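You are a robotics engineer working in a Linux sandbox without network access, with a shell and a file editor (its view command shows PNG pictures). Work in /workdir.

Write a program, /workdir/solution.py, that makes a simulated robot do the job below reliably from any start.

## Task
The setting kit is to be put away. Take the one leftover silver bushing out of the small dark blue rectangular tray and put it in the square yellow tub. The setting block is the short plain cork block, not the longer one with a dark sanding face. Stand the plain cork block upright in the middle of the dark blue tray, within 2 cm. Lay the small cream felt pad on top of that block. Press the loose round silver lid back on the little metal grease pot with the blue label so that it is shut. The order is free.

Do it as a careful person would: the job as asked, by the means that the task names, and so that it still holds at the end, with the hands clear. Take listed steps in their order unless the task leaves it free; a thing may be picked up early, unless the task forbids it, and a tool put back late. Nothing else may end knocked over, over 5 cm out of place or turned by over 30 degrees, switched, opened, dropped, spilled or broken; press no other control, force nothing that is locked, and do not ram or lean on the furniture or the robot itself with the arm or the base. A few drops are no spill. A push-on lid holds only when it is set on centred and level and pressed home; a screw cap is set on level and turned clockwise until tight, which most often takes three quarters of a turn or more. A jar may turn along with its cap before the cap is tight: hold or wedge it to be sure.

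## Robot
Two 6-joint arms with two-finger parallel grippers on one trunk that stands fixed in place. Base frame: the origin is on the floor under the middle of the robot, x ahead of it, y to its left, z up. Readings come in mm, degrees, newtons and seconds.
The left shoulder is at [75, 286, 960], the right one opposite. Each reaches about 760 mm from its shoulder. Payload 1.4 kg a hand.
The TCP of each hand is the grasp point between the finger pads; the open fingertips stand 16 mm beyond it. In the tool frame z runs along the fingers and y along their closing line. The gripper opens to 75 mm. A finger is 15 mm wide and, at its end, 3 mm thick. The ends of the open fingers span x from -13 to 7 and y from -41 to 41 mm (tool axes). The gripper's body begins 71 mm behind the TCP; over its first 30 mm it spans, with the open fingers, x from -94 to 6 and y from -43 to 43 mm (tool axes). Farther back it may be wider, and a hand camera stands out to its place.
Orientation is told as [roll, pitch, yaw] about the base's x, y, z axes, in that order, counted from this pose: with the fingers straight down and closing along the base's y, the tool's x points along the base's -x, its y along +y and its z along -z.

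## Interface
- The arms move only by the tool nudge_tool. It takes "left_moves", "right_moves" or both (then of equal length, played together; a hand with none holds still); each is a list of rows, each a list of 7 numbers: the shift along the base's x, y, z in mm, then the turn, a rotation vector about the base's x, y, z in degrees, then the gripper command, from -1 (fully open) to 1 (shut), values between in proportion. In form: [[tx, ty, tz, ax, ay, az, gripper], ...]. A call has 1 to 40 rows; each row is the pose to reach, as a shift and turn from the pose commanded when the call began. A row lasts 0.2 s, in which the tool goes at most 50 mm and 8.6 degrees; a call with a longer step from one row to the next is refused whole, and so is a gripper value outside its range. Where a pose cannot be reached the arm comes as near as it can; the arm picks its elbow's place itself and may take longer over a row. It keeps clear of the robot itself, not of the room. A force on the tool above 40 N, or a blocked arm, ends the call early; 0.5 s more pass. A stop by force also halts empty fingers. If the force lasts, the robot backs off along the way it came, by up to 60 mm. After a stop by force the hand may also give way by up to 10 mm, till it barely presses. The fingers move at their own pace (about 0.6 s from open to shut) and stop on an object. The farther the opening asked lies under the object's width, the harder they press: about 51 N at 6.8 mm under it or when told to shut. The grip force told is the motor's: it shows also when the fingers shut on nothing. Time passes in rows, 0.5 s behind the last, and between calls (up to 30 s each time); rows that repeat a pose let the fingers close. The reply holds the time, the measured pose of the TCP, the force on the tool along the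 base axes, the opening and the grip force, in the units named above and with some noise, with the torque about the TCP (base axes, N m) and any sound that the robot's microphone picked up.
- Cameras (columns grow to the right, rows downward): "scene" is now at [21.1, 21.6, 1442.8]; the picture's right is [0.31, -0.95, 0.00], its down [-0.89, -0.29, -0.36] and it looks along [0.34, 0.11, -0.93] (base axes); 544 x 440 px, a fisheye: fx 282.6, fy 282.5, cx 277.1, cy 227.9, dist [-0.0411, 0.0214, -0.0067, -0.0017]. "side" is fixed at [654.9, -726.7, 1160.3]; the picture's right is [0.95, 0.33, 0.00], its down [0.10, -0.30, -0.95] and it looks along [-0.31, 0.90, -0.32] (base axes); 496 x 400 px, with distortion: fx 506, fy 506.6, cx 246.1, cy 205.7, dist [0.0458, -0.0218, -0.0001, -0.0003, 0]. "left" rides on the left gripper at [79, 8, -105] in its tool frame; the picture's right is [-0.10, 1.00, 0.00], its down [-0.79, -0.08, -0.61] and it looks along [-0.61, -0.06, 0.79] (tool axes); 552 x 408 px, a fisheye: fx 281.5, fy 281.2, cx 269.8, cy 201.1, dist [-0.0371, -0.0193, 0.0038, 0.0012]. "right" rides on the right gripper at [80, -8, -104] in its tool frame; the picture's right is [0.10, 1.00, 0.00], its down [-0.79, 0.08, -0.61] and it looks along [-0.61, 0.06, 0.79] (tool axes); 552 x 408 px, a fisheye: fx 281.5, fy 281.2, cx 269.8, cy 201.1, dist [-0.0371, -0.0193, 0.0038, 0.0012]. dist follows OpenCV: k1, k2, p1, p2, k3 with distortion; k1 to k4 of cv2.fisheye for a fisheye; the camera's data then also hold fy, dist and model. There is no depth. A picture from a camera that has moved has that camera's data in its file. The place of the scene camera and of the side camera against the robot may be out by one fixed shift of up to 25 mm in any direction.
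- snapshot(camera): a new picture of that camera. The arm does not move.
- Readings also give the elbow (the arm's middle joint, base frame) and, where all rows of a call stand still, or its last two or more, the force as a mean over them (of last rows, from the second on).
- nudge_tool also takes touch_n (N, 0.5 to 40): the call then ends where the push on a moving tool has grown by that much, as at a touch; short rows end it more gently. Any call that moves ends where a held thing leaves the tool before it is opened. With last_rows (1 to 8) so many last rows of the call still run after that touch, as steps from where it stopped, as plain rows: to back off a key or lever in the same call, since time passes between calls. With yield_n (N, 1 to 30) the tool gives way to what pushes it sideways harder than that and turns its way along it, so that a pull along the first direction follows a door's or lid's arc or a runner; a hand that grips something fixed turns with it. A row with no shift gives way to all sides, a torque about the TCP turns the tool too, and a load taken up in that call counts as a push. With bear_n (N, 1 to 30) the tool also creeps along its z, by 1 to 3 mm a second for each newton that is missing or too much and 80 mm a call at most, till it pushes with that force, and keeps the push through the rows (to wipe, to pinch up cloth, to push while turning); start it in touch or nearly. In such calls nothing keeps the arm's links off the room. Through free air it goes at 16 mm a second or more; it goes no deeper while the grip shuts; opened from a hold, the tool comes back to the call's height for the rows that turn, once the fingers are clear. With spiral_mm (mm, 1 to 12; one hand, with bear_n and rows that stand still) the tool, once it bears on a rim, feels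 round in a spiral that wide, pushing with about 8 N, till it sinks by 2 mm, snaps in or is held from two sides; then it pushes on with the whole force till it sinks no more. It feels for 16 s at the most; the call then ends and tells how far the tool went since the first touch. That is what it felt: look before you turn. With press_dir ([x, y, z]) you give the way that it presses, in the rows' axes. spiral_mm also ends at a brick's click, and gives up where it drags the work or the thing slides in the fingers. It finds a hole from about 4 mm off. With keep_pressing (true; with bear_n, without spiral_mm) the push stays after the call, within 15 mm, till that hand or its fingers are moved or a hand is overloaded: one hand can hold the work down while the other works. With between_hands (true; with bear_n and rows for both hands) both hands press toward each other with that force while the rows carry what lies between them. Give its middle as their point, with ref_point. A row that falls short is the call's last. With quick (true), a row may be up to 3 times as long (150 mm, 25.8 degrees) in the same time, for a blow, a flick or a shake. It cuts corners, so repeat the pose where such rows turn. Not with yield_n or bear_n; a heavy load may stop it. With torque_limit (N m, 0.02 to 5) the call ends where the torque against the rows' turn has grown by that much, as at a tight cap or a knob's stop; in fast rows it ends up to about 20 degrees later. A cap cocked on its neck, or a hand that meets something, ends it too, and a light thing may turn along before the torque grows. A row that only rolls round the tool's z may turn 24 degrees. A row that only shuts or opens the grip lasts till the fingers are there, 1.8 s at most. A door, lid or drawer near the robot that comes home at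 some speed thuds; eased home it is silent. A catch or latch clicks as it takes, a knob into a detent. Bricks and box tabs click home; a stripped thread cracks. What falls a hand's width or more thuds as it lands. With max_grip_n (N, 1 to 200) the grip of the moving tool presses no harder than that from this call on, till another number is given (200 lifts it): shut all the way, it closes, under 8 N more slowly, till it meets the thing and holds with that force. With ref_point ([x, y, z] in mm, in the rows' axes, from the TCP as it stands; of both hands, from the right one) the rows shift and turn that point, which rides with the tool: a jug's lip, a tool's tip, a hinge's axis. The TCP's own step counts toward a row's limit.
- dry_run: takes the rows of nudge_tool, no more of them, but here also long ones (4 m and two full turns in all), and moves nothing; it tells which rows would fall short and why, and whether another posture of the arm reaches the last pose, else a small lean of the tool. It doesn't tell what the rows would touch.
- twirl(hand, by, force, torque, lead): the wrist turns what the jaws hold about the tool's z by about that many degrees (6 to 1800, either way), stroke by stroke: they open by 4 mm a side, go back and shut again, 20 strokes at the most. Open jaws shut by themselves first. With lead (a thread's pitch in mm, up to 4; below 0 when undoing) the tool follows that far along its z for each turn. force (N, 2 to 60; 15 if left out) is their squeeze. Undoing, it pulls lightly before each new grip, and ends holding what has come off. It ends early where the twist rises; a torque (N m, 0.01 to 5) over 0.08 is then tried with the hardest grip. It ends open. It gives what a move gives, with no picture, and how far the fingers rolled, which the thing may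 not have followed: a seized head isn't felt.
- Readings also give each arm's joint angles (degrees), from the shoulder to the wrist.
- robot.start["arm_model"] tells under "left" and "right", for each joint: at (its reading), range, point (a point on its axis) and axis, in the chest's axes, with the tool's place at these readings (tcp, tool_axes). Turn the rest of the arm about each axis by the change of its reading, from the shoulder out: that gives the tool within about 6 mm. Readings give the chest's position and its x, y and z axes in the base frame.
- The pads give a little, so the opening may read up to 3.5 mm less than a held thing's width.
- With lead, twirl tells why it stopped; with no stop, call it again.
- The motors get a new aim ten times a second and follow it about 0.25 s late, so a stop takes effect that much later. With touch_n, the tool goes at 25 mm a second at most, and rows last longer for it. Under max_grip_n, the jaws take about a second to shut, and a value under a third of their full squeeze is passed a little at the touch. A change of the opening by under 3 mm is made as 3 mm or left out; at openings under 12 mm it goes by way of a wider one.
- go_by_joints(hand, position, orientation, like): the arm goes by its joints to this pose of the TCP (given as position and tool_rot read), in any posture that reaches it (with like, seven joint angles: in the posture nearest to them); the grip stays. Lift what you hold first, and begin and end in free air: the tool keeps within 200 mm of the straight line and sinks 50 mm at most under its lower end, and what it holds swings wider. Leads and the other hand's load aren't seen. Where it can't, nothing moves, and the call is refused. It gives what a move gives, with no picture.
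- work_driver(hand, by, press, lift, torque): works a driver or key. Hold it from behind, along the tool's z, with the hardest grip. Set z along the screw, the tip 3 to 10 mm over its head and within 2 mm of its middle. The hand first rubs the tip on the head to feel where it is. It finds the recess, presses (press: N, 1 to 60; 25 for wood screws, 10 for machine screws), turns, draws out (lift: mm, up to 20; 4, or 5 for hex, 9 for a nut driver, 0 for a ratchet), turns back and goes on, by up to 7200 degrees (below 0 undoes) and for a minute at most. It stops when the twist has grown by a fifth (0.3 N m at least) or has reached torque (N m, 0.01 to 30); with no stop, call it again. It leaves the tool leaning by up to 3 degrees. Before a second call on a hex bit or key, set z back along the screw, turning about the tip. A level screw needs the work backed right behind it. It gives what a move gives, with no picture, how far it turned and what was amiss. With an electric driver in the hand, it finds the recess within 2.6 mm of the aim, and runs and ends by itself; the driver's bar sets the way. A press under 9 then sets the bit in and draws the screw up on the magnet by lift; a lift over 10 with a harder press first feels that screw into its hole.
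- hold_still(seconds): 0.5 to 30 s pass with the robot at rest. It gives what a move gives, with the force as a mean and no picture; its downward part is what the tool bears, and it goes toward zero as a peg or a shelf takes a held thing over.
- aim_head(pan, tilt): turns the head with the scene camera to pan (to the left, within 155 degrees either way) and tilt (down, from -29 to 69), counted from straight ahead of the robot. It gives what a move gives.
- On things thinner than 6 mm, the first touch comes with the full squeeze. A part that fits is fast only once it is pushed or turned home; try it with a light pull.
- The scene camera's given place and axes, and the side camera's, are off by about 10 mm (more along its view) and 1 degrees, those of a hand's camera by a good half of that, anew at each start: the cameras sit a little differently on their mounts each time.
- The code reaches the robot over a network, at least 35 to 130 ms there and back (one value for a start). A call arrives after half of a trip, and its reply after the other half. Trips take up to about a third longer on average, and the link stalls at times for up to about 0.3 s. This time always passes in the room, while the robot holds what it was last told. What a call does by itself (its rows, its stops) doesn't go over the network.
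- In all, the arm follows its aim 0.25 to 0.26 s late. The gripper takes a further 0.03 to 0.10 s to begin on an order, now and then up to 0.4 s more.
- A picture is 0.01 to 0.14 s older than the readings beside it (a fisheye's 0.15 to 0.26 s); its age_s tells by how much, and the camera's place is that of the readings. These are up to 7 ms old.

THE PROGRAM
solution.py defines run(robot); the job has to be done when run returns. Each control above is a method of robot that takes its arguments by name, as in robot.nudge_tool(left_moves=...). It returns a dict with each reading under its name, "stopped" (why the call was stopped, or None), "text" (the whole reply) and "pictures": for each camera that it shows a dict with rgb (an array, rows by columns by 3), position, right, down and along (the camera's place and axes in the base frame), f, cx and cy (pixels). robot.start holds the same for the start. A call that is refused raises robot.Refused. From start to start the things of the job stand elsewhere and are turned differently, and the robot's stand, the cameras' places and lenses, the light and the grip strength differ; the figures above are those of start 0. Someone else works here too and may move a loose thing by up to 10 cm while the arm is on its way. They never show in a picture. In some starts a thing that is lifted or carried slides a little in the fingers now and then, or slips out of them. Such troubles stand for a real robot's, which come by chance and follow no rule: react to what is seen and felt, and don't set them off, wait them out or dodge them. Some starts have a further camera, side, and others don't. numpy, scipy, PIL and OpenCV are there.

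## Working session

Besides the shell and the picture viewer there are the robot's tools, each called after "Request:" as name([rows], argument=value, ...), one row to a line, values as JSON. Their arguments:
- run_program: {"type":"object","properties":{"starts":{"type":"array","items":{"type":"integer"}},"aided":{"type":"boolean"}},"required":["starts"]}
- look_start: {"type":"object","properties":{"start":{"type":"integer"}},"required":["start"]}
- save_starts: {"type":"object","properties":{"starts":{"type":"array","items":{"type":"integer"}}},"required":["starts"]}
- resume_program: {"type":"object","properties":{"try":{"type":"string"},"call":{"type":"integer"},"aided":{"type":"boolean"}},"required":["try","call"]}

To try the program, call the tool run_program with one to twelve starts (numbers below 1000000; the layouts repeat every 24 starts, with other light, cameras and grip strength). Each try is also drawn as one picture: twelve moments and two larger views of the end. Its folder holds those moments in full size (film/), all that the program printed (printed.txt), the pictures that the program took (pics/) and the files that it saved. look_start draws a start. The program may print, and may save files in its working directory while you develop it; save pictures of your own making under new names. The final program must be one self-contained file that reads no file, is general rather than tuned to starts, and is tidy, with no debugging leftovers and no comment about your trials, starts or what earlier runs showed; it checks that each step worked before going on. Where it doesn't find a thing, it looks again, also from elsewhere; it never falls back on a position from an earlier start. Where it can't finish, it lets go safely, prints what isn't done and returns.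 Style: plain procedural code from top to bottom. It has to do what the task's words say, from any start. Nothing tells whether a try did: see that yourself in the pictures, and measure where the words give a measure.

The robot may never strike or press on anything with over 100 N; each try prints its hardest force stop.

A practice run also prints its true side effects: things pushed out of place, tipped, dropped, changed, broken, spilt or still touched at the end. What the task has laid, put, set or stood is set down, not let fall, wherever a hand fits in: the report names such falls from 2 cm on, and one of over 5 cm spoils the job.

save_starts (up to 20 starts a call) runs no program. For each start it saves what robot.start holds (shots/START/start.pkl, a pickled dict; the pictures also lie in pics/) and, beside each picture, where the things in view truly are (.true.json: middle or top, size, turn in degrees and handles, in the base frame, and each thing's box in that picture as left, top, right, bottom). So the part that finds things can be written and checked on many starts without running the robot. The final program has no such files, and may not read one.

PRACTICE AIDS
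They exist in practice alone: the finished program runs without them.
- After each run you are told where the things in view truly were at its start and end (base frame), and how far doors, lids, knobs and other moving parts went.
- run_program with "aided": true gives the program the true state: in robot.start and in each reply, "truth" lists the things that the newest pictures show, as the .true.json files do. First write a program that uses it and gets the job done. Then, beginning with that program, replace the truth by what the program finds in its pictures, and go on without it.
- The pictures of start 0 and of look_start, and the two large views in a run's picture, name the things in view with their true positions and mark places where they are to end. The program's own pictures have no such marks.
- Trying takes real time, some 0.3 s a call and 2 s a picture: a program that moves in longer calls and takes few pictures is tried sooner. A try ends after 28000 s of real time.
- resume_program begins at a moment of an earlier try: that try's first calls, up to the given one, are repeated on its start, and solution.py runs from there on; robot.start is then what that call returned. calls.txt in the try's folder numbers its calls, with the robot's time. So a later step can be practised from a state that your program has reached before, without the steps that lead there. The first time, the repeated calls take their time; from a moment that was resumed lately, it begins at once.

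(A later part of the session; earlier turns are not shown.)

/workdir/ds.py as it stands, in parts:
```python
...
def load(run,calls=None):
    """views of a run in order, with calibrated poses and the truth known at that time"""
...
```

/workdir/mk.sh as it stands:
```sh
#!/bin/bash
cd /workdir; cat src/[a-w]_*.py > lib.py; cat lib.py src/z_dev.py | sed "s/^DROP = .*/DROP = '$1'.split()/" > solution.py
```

Request:
run_program(starts=[54,55,56,57], aided=true)

```text
start 54: the program ran to its end; ended at 1127 s after 479 calls; force stops 1, the hardest at 40 N; side effects: grease pot tipped; grease pot was pushed out of place; picture: runs/018_start54/film.png
truly, at the start (base frame, mm): tuner bushing middle [452.0, 16.0, 775.0], turned -151.0 degrees; parts tub middle [702.0, -227.0, 795.0], turned 81.0 degrees; plain cork block middle [378.0, -207.0, 782.0], turned -65.0 degrees; bit tray middle [442.0, 8.0, 769.0], turned 147.0 degrees; felt pad middle [538.0, -236.0, 762.0], turned -55.0 degrees; grease pot middle [510.0, 101.0, 776.0], turned 54.0 degrees; lid middle [520.0, 230.0, 765.0], turned -90.0 degrees
truly, at the end (base frame, mm): tuner bushing middle [698.0, -205.0, 769.0], turned 52.0 degrees; parts tub middle [702.0, -227.0, 795.0], turned 81.0 degrees; plain cork block middle [446.0, 10.0, 790.0], turned -114.0 degrees; bit tray middle [443.0, 9.0, 769.0], turned 148.0 degrees; felt pad middle [447.0, 8.0, 815.0], turned -20.0 degrees; grease pot middle [488.0, 74.0, 775.0], turned 129.0 degrees; lid middle [517.0, 110.0, 765.0], turned -114.0 degrees
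  STOP 42 emulated slip of lid
put failed lid 43; round lid True 49; take failed lid 53; lower failed lid 94; round lid True 108;   STOP 144 stopped in row 10 (right hand): the force on the tool passed its limit at 40 N (the readings are from after the stop); the commanded pose is now the measured one
lower failed lid 146; round lid False 168; round bushing True 226; take failed bushing 245; take failed bushing 264;   STOP 289 emulated slip of bushing
heard thud 289; put failed bushing 290; round bushing False 297; round bushing False 312; round bushing False 376;   STOP 447 emulated slip of block
put failed block 448; round block True 452;   STOP 474 emulated slip of pad
put failed pad 475; round pad True 479; not done: the lid is not in its place at the pot
not done: the bushing is not in its place at the tub
calls 480 pictures 141 cpu 161 MB 504 snap 0

start 55: the program ran to its end; ended at 1255 s after 580 calls; force stops 0; side effects: none; picture: runs/018_start55/film.png
truly, at the start (base frame, mm): tuner bushing middle [357.0, -53.0, 775.0], turned 164.0 degrees; parts tub middle [568.0, -84.0, 795.0], turned -87.0 degrees; plain cork block middle [502.0, -297.0, 782.0], turned -140.0 degrees; bit tray middle [344.0, -52.0, 769.0], turned 102.0 degrees; felt pad middle [539.0, -158.0, 762.0], turned 32.0 degrees; grease pot middle [398.0, 41.0, 776.0], turned 61.0 degrees; lid middle [470.0, 230.0, 765.0], turned -90.0 degrees
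truly, at the end (base frame, mm): tuner bushing middle [570.0, -84.0, 771.0], turned 154.0 degrees; parts tub middle [568.0, -84.0, 795.0], turned -87.0 degrees; plain cork block middle [346.0, -47.0, 790.0], turned 3.0 degrees; bit tray middle [344.0, -52.0, 769.0], turned 102.0 degrees; felt pad middle [347.0, -41.0, 815.0], turned 97.0 degrees; grease pot middle [461.0, 41.0, 776.0], turned 55.0 degrees; lid middle [390.0, 71.0, 765.0], turned 139.0 degrees; guitar pick middle [633.0, 434.0, 761.0], turned -40.0 degrees; guitar pick middle [631.0, 308.0, 761.0], turned 60.0 degrees; guitar pick middle [659.0, 378.0, 761.0], turned 10.0 degrees; guitar pick middle [648.0, 491.0, 761.0], turned -90.0 degrees; cross screwdriver middle [650.0, -560.0, 775.0], turned -82.0 degrees; sanding block middle [670.0, -330.0, 773.0], turned -20.0 degrees
truly, parts that move: amp power switch turns from -24 (shut) to 24 (open) degrees: -24 at the start, -24 to -24 on the way, -24 at the end; amp volume knob turns from 0 (shut) to 300 (open) degrees: 0 at the start, 0 to 0 on the way, 0 at the end
  STOP 49 emulated slip of lid
put failed lid 50; round lid True 54; take failed lid 70; lower failed lid 111; round lid True 127; lower failed lid 176; round lid True 191; lower failed lid 236; round lid True 250; lower failed lid 289; round lid True 306; lower failed lid 346; round lid True 357;   STOP 371 emulated slip of bushing
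heard thud 371; put failed bushing 372; round bushing False 383; round bushing False 399; round bushing False 467;   STOP 543 emulated slip of block
put failed block 544; round block True 548;   STOP 576 emulated slip of pad
put failed pad 577; round pad True 580; not done: the lid is not in its place at the pot
not done: the bushing is not in its place at the tub
calls 581 pictures 130 cpu 139 MB 483 snap 0

start 56: the program ran to its end; ended at 1363 s after 609 calls; force stops 0; side effects: none; picture: runs/018_start56/film.png
truly, at the start (base frame, mm): tuner bushing middle [332.0, 53.0, 775.0], turned 15.0 degrees; parts tub middle [545.0, -139.0, 795.0], turned 3.0 degrees; plain cork block middle [390.0, -344.0, 782.0], turned -67.0 degrees; bit tray middle [343.0, 58.0, 769.0], turned -47.0 degrees; felt pad middle [509.0, -294.0, 762.0], turned -146.0 degrees; grease pot middle [501.0, 2.0, 776.0], turned 54.0 degrees; lid middle [420.0, 180.0, 765.0], turned -90.0 degrees; guitar pick middle [581.0, 258.0, 761.0], turned 60.0 degrees; guitar pick middle [583.0, 384.0, 761.0], turned -40.0 degrees; guitar pick middle [609.0, 328.0, 761.0], turned 10.0 degrees; guitar pick middle [598.0, 441.0, 761.0], turned -90.0 degrees; sanding block middle [620.0, -380.0, 773.0], turned -20.0 degrees
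truly, at the end (base frame, mm): tuner bushing middle [541.0, -139.0, 771.0], turned -28.0 degrees; parts tub middle [545.0, -139.0, 795.0], turned 3.0 degrees; plain cork block middle [342.0, 57.0, 790.0], turned 35.0 degrees; bit tray middle [343.0, 58.0, 769.0], turned -47.0 degrees; felt pad middle [342.0, 59.0, 815.0], turned -50.0 degrees; grease pot middle [517.0, 1.0, 776.0], turned 55.0 degrees; guitar pick middle [583.0, 384.0, 761.0], turned -40.0 degrees; guitar pick middle [598.0, 441.0, 761.0], turned -90.0 degrees; guitar pick middle [581.0, 258.0, 761.0], turned 60.0 degrees; sanding block middle [620.0, -380.0, 773.0], turned -20.0 degrees; guitar pick middle [609.0, 328.0, 761.0], turned 10.0 degrees; cross screwdriver middle [600.0, -610.0, 775.0], turned -82.0 degrees; lid middle [475.0, 61.0, 765.0], turned 138.0 degrees; guitar jack plug middle [680.0, 378.0, 767.0], turned 177.0 degrees
  STOP 46 emulated slip of lid
put failed lid 47; round lid True 54; lower failed lid 99; round lid True 118; lower failed lid 153; round lid True 169; take failed lid 187; lower failed lid 234; round lid True 252; lower failed lid 292; round lid True 305; lower failed lid 338; round lid True 351; round bushing True 354;   STOP 371 emulated slip of bushing
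heard thud 371; put failed bushing 372; round bushing False 387; round bushing False 402; round bushing False 470;   STOP 549 emulated slip of block
put failed block 550; round block True 555; round pad True 579;   STOP 605 emulated slip of pad
put failed pad 606; round pad True 609; not done: the lid is not in its place at the pot
not done: the bushing is not in its place at the tub
calls 610 pictures 137 cpu 152 MB 502 snap 0

start 57: the program ran to its end; ended at 856 s after 375 calls; force stops 0; side effects: none; picture: runs/018_start57/film.png
truly, at the start (base frame, mm): tuner bushing middle [421.0, -89.0, 775.0], turned 18.0 degrees; parts tub middle [589.0, -197.0, 795.0], turned -160.0 degrees; plain cork block middle [401.0, -308.0, 782.0], turned 25.0 degrees; bit tray middle [432.0, -83.0, 769.0], turned -44.0 degrees; felt pad middle [483.0, -246.0, 762.0], turned 97.0 degrees; grease pot middle [489.0, 129.0, 776.0], turned 95.0 degrees; lid middle [420.0, 180.0, 765.0], turned -90.0 degrees; guitar pick middle [581.0, 258.0, 761.0], turned 60.0 degrees; guitar pick middle [583.0, 384.0, 761.0], turned -40.0 degrees; guitar pick middle [609.0, 328.0, 761.0], turned 10.0 degrees; guitar pick middle [598.0, 441.0, 761.0], turned -90.0 degrees
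truly, at the end (base frame, mm): tuner bushing middle [591.0, -194.0, 771.0], turned -3.0 degrees; parts tub middle [589.0, -197.0, 795.0], turned -160.0 degrees; plain cork block middle [434.0, -85.0, 790.0], turned 46.0 degrees; bit tray middle [432.0, -83.0, 769.0], turned -44.0 degrees; felt pad middle [436.0, -88.0, 815.0], turned -39.0 degrees; grease pot middle [492.0, 132.0, 776.0], turned 91.0 degrees; lid middle [492.0, 132.0, 792.0], turned -93.0 degrees; guitar pick middle [581.0, 258.0, 761.0], turned 60.0 degrees; sanding block middle [620.0, -380.0, 773.0], turned -20.0 degrees; cross screwdriver middle [600.0, -610.0, 775.0], turned -82.0 degrees; guitar jack plug middle [680.0, 378.0, 767.0], turned 177.0 degrees
truly, parts that move: amp volume knob turns from 0 (shut) to 300 (open) degrees: 0 at the start, 0 to 0 on the way, 0 at the end; amp tone knob turns from 0 (shut) to 300 (open) degrees: 150 at the start, 150 to 150 on the way, 150 at the end; amp power switch turns from -24 (shut) to 24 (open) degrees: -24 at the start, -24 to -24 on the way, -24 at the end; guitar bass knob turns from 0 (shut) to 300 (open) degrees: 300 at the start, 300 to 300 on the way, 300 at the end
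  STOP 47 emulated slip of lid
put failed lid 48; round lid True 52; lower failed lid 94; round lid True 108; heard snap 150;   STOP 169 emulated slip of bushing
heard thud 169; put failed bushing 170; round bushing False 180; round bushing False 197; round bushing False 266;   STOP 338 emulated slip of block
put failed block 339; round block True 343; take failed pad 350;   STOP 371 emulated slip of pad
put failed pad 372; round pad True 375; not done: the bushing is not in its place at the tub
calls 376 pictures 110 cpu 109 MB 439 snap 1
```

```bash
cd /workdir; export OMP_NUM_THREADS=1; python - <<'E'
import pickle,numpy as np
for s in(54,55,56,57):
    L=pickle.load(open(f'runs/018_start{s}/log.pkl','rb'))['log'];o=[];prev=None
    for i,l in enumerate(L[:200]):
        T={t['name']:t for t in l[2].get('truth') or []}
        if 'lid' in T and l[0]=='snapshot':
            x=(np.round(T['lid']['centre']).astype(int).tolist(),T['lid']['tilt'],np.round(T['grease pot']['centre'][:2]).astype(int).tolist() if 'grease pot' in T else None)
            if prev is None or x[:2]!=prev[:2]: o.append(f'{i}:{x[0]} t{x[1]} p{x[2]}')
            prev=x
    print(s,'; '.join(o[:14]))
E
awk '$1>=46 && $1<=112' runs/018_start57/trace.txt | cut -c1-180
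```

```text
54 2:[520, 230, 765] t0 p[510, 101]; 41:[511, 103, 837] t0 p[510, 101]; 46:[513, 105, 795] t19 p[510, 101]; 67:[512, 105, 796] t19 p[509, 102]; 74:[514, 97, 831] t20 p[509, 101]; 79:[515, 99, 809] t19 p[509, 101]; 107:[514, 105, 795] t20 p[511, 101]; 123:[514, 105, 795] t19 p[511, 101]; 129:[519, 108, 832] t19 p[511, 101]; 131:[518, 107, 809] t19 p[511, 101]; 164:[517, 110, 765] t0 p[488, 74]
55 3:[470, 230, 765] t0 p[398, 41]; 48:[398, 45, 835] t0 p[398, 41]; 53:[398, 87, 765] t180 p[398, 41]; 88:[400, 85, 765] t180 p[458, 45]; 93:[458, 45, 832] t179 p[458, 45]; 98:[459, 46, 808] t180 p[458, 45]; 126:[399, 84, 765] t180 p[458, 43]; 146:[397, 81, 765] t180 p[458, 43]; 153:[456, 43, 835] t180 p[458, 43]; 159:[456, 45, 809] t180 p[458, 43]; 190:[394, 81, 765] t180 p[459, 42]
56 3:[420, 180, 765] t0 p[501, 2]; 40:[420, 181, 765] t0 p[501, 2]; 45:[501, 4, 834] t1 p[501, 2]; 50:[481, 63, 765] t180 p[501, 2]; 72:[481, 62, 765] t180 p[501, 2]; 76:[499, 4, 833] t180 p[501, 2]; 82:[498, 4, 807] t180 p[501, 2]; 117:[479, 62, 765] t180 p[505, -1]; 131:[479, 63, 765] t180 p[505, -1]; 137:[501, -1, 834] t180 p[505, -1]; 139:[501, -1, 809] t180 p[505, -1]; 168:[478, 62, 765] t180 p[509, 1]
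57 3:[420, 180, 765] t0 p[489, 129]; 41:[420, 181, 765] t0 p[489, 129]; 46:[488, 127, 835] t0 p[489, 129]; 51:[489, 128, 793] t0 p[488, 128]; 68:[489, 129, 794] t0 p[489, 129]; 74:[489, 129, 829] t1 p[489, 129]; 79:[491, 128, 807] t0 p[489, 129]; 107:[490, 132, 793] t0 p[490, 132]; 125:[491, 133, 795] t0 p[491, 133]; 131:[489, 134, 835] t0 p[491, 133]; 136:[490, 134, 808] t0 p[491, 133]; 157:[492, 132, 792] t0 p[492, 132]
  46    load [ 0.1 -1.2 -0.  -2.4  0.1  3.6] support 0.89 shown 0.79 miss 0.23
  46    look ('pot',) ['pot', 'tray'] 
  47    reach (2, 12) [487. 130. 822.] calls 1 err [ 0.1 -0.1  0.3 -0.  -1.9 25.2] F [-3.8  1.1  0.6] w 0.0 
  48    grip 59 w 59.4 err [ 0.1 -0.1  0.2 -0.  -2.1 25.2] 
  49    reach (8, 15, 3) [487. 127. 890.] calls 1 err [ 0.3  0.6  0.1  1.   0.2 -5.4] F [ 0.7  0.  -2. ] w 59.4 
  49 ROUND lid [487.  127.7 847.1]
  51    look ('lid',) ['lid', 'pot', 'tray'] 
  51 TAKE lid left
  53    reach (4.0,) [485. 134. 868.] calls 1 err [ 0.3 -0.1  0.1  0.4 -0.4 -2.6] F [-1.2  0.5 -0.7] w 59.4 
  54    look ('lid',) ['lid', 'tray'] 
  58    reach (2,) [486. 135. 826.] calls 4 err [ 0.1  0.2  0.1 -0.7  0.4 -0.8] F [-2.2 -0.4 -1.1] w 59.4 
  59    look ('lid',) ['lid', 'tray'] 
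  62    reach (2, 8) [486. 135. 821.] calls 3 err [ 0.   0.3  0.1 -0.9  0.5 -1.2] F [-4.9  0.5 -0.1] w 59.4 
  66    reach (1.0, 6, 4) [486. 135. 808.] calls 4 err [ 0.2  0.2 -0.1 -0.7  0.2 -1.5] F [-0.9 -0.4 -1.8] w 59.4 
  67    grip 0 w 37.0 err [ 0.1  0.1 -0.   0.  -0.1 -1.6] 
  68    look () ['lid'] 
  69    reach (8, 12) [486. 135. 836.] calls 1 err [ 0.1  0.4  0.  -0.3  0.4 -5.2] F [-0.9 -0.2 -2.8] w 37.0 
  69 PUT lid
  70    reach (10,) [485. 136. 845.] calls 1 err [-0.  -0.1  0.   1.3 -0.7 -3.3] F [-0.1  0.  -2.6] w 37.0 
  73    reach (4.0,) [483. 130. 844.] calls 2 err [ 0.1  0.3 -0.  -1.4  0.1 -1.7] F [ 2.5 -0.2 -2.1] w 37.0 
  74    load [ 0.1  1.4 -0.   0.1  0.2  0.3] support 0.95 shown 0.70 miss 0.22
  74    look ('pot',) ['pot', 'tray'] 
  78    reach (2, 12) [485. 131. 819.] calls 4 err [-0.1 -0.   0.1  1.  -0.5  0.8] F [ 2.3 -0.2 -2.7] w 37.0 
  79    load [ 0.1 -0.5 -0.  -3.3  0.1  4.9] support 0.86 shown 0.76 miss 0.23
  79    look ('pot',) ['pot', 'tray'] 
  83    reach (0.7, 4, 6) [485. 131. 813.] calls 4 err [ 0.1 -0.   0.1 -0.   0.3 -0.1] F [-0.9  0.2 -1.6] w 37.0 
  84    reach (0.7, 3, 1) [485. 131. 806.] calls 1 err [ 0.1 -0.   0.1  0.5 -0.5  3.3] F [-3.2  1.5  4.4] w 37.0 
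  85    press 3 err [ 0.1 -0.  -0.   0.3 -0.8  3.2] F [-3.5  1.4  3.2] 
  86    press 5 err [ 0.2  0.2 -0.1  0.2 -1.3  2.7] F [-0.8  1.   7. ] 
  87    press 7 err [ 0.4  0.5 -0.1 -0.1 -0.9  2.2] F [-5.9  3.7  7.8] 
  88    press 9 err [ 0.7  0.8 -0.2  0.1 -1.   1.8] F [-2.1  1.9 10.6] 
  89    press 12 err [ 1.   1.1 -0.1  0.9 -1.5 -0.5] F [-1.8  1.6 13. ] 
  90    press 15 err [ 1.5  1.4 -0.1  1.9 -1.3 -3.2] F [-2.1  1.7 16.6] 
  91    press 18 err [ 1.8  2.   0.1  3.2 -0.9 -4.3] F [-2.5  0.7 20.4] 
  92    press 21 err [ 2.5  3.  -0.   4.9 -1.2 -5. ] F [-1.4  1.5 24.6] 
  93    press 1 err [ 2.5  2.5  0.1  7.4 -1.9 -1. ] F [-2.5  1.1  3.9] 
  94    reach (8, 15, 3) [492. 129. 870.] calls 1 err [ 0.2  0.6  0.   0.9 -0.3 -7.5] F [-0.5 -0.5 -2. ] w 37.0 
 100    reach (2, 8) [486. 135. 818.] calls 5 err [-0.4 -0.9 -0.1  4.4 -2.1  2.9] F [-0.5  0.  -1.3] w 37.0 
 101    reach (1.0, 6, 1) [486. 135. 805.] calls 1 err [-0.3 -0.6 -0.1  2.5 -0.7  1.2] F [-1.7 -0.4  2.9] w 37.0 
 102    press 5 err [-0.5 -1.1 -0.1  4.  -2.7  0.1] F [-0.1 -0.3  5.1] 
 103    press 1.5 err [-1.1 -1.7 -0.1  6.7 -6.3  0.7] F [-1.6 -0.3  2.1] 
 104    grip 59 w 58.8 err [-0.6 -1.4 -0.1  4.5 -4.7 -1.4] 
 105    reach (8, 15, 3) [490. 131. 869.] calls 1 err [ 0.2  0.3  0.2  2.4  0.7 -5.5] F [-0.6 -0.3 -3.2] w 58.8 
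 105 ROUND lid [492.3 128.9 805.9]
 107    look ('lid',) ['lid', 'pot', 'tray'] {'pot': array([-0. ,  3.5,  0. ])}
 107 TAKE lid left
 110    reach (4.0,) [488. 136. 868.] calls 2 err [ 0.2  0.4 -0.2 -0.9  0.1 -0.8] F [ 2.6 -0.4 -0.8] w 58.8 
 111    look ('lid',) ['lid'] 
```

```bash
cd /workdir; ./mk.sh; wc -l src/*.py lib.py; cat src/h_job.py
```

```text
   161 src/a_geo.py
   147 src/b_see.py
   219 src/c_cal.py
   140 src/d_find.py
   173 src/e_move.py
    78 src/f_look.py
    93 src/g_plan.py
   199 src/h_job.py
   186 src/z_dev.py
  1210 lib.py
  2606 total
# ---------------------------------------------------------------- taking and setting down

def stayed(arm, name, planned):
    """Tells whether a thing shows about where it was when the move was planned. If it doesn't show, seeks it."""
    things = arm["things"]
    if name in look(arm, name):
        return near(planned, things[name], 15)
    if not look_round(arm, name, planned[:3, 3]):
        del things[name]
    return False


def in_place(things, name, within):
    target = TARGETS[name]
    return name in things and target in things and np.linalg.norm(
        things[name][:3, 3] - things[target][:3, 3] - SEATS[name] * UP) < within


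def withdraw(arm):
    goal = backed(hand_pose(arm), np.clip(890 - hand_pose(arm)[2, 3], 0, 65))
    return any(reach(arm, goal, 8, pace, 3) < 15 for pace in (15, 8, 8))


def let_go(arm, opening):
    """Opens the fingers and draws the hand back up, clear of what it held."""
    arm["load"] = None
    grip(arm, opening, max_grip_n=200)
    withdraw(arm)


def touch_down(arm, goal):
    """Comes down till the fingers or the load bear lightly. Tells whether that is where it should be."""
    reach(arm, shifted(goal, -UP), 1.0, 6, 1)
    press(arm, 5)
    press(arm, 1.5)
    return apart(hand_pose(arm), goal) < 8 and missed_by(arm, goal) < 16


def take(arm, name, held):
    """Picks a thing up, checking on the way down that it is still there. Tells whether the fingers shut on it."""
    things, planned = arm["things"], arm["things"][name]
    clear, opening = HEIGHTS[name] - GRASPS[name]["tips"], opening_for(name, held)

    def grasp(rise):
        return shifted(things[name] @ np.linalg.inv(held), rise * UP)

    def as_planned():
        return stayed(arm, name, planned) and clearance(things, carried(grasp(0), hand_points(opening)), {name}) > 1.5

    arm["opening"] = opening
    if not travel(arm, grasp(60)) or not as_planned():
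        return False
    if reach(arm, grasp(clear + 9), 2) > 6 or not as_planned():
        return False
    flat = GRASPS[name]["tips"] == 0 and planned[2, 3] < BENCH_Z + 1
    if reach(arm, grasp(clear + 4), 2, 8) > 5 or reach(arm, grasp(3 if flat else 0), 1.0, 6, 4) > 4:
        return False
    if flat:
        touch_down(arm, grasp(0))
    grip(arm, 0, max_grip_n=GRASPS[name]["squeeze"])
    if abs(arm["width"] - girth(name, held)) > 4.5:
        let_go(arm, opening)
        return False
    look(arm)
    arm.update({"load": name, "held": np.linalg.inv(hand_pose(arm)) @ things.pop(name), "taken at": hand_pose(arm)})
    arm["held"][1, 3] = 0
    reach(arm, shifted(hand_pose(arm), 30 * UP), 8, 12)
    return True


def fetch(arms, name):
    """The arm that has taken the thing, or None. An arm that finds it elsewhere than expected follows it."""
    arm, things = None, arms[0]["things"]
    for _ in range(4):
        if not (locate(arms, TARGETS[name]) and locate(arms, name)):
            break
        choice = (arm and plan([arm], name)) or plan(arms, name)
        if choice is None:
            look_round(nearest(arms, things[name]), name, things.pop(name)[:3, 3])
            return None
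        arm, held = choice
        grasp = things[name] @ np.linalg.inv(held)
        if take(arm, name, held):
            return arm
        arm["failures"].append(grasp)
    return None


def seat_lid(arm, goal):
    """Lowers the lid onto the pot and presses till it snaps home or tips away. Tells whether it snapped."""
    arm["snapped"] = False
    reach(arm, shifted(goal, 9 * UP), 0.7, 4, 6)
    reach(arm, shifted(goal, 2 * UP), 0.7, 3, 1)
    for force in (3, 5, 7, 9, 12, 15, 18, 21):
        if not arm["snapped"] and hand_pose(arm)[2, 3] > goal[2, 3] - 7:
            press(arm, force)
    press(arm, 1)
    return arm["snapped"]


def release(arm):
    let_go(arm, 14 if arm["load"] == "bushing" else opening_for(arm["load"], arm["held"]))


def bring(arm, name, spot):
    """Carries the load to just over the spot, which follows its target. Gives where the spot is then, or None."""
    things, target = arm["things"], TARGETS[name]
    planned = things[target]

    def goal(rise):
        pose = things[target] @ np.linalg.inv(planned) @ spot
        return backed(pose, rise) if name == "bushing" else shifted(pose, rise * UP)

    if not travel(arm, goal({"bushing": 75, "pad": 60}.get(name, 40))):
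        return None
    if not holding(arm) or not stayed(arm, target, planned) or (name == "pad" and not in_place(things, "block", 30)):
        return None
    if reach(arm, goal(50 if name == "bushing" else 15), 2, 12) > 6 or not holding(arm):
        return None
    look(arm, target)
    return goal(0) if near(planned, things[target], 15) else None


def lower(arm, name, goal):
    """Lowers the load into its place. Tells whether it may be let go."""
    if name == "lid":
        return seat_lid(arm, goal)
    if name == "bushing":
        lowered = reach(arm, backed(goal, 15), 3, 8, 3) < 10 and reach(arm, goal, 3, 8, 3) < 12
        return lowered or (not holding(arm) and apart(hand_pose(arm), arm["things"]["tub"]) < 22)
    return touch_down(arm, goal) and holding(arm)


def leave(arm, name):
    """Lets the load go in its place. Tells whether it has come to rest there."""
    things, pose = arm["things"], hand_pose(arm) @ arm["held"]
    release(arm)
    if name != "bushing":
        things[name] = upright([*pose[:2, 3], things[TARGETS[name]][2, 3] + SEATS[name]], yaw_of(pose))
    if name in ("block", "pad"):
        stayed(arm, name, things[name])
        return in_place(things, name, 14)
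    return True


def give_up_load(arm):
    """Puts the load back where it was taken, and looks where it is now, or where it has fallen."""
    name = arm["load"]
    if holding(arm) and travel(arm, shifted(arm["taken at"], 30 * UP)):
        reach(arm, shifted(arm["taken at"], 12 * UP), 2, 8)
        touch_down(arm, arm["taken at"])
    place = hand_pose(arm)[:3, 3]
    release(arm)
    look_round(arm, name, place)


def deliver(arm, name):
    """Puts the load in its place, or else back. Tells whether it has come to rest in its place."""
    for _ in range(4):
        spot = best_spot(arm, name, arm["held"])[1] if holding(arm) and locate([arm], TARGETS[name]) else None
        if spot is None:
            break
        goal = bring(arm, name, spot)
        if goal is not None and lower(arm, name, goal):
            return leave(arm, name)
        if holding(arm):
            arm["failures"].append(spot)
        if goal is not None:
            withdraw(arm)
            break
    give_up_load(arm)
    return name in ("block", "pad") and in_place(arm["things"], name, 14)


def run(robot):
    arms = new_arms(robot)
    things, lifted, done, tries = arms[0]["things"], set(), set(), dict.fromkeys(TARGETS, 6)
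    take_stock(arms)
    while True:
        if not in_place(things, "block", 30) and "pad" not in done:
            done.discard("block")
        waiting = {"block": "bushing" not in lifted or ("bushing" in things and things["bushing"][2, 3] > BENCH_Z + 1),
                   "pad": "block" not in done}
        name = next((name for name in TARGETS if name not in done and tries[name] > 0 and not waiting.get(name)), None)
        if name is None:
            break
        arm = fetch(arms, name)
        if arm is None:
            tries[name] -= 1 if name in things else 3
            continue
        tries[name] -= 1
        lifted.add(name)
        if deliver(arm, name):
            done.add(name)
    for arm in arms:
        park(arm)
    for name in TARGETS:
        if name not in done:
            print(f"not done: the {name} is not in its place at the {TARGETS[name]}")
```

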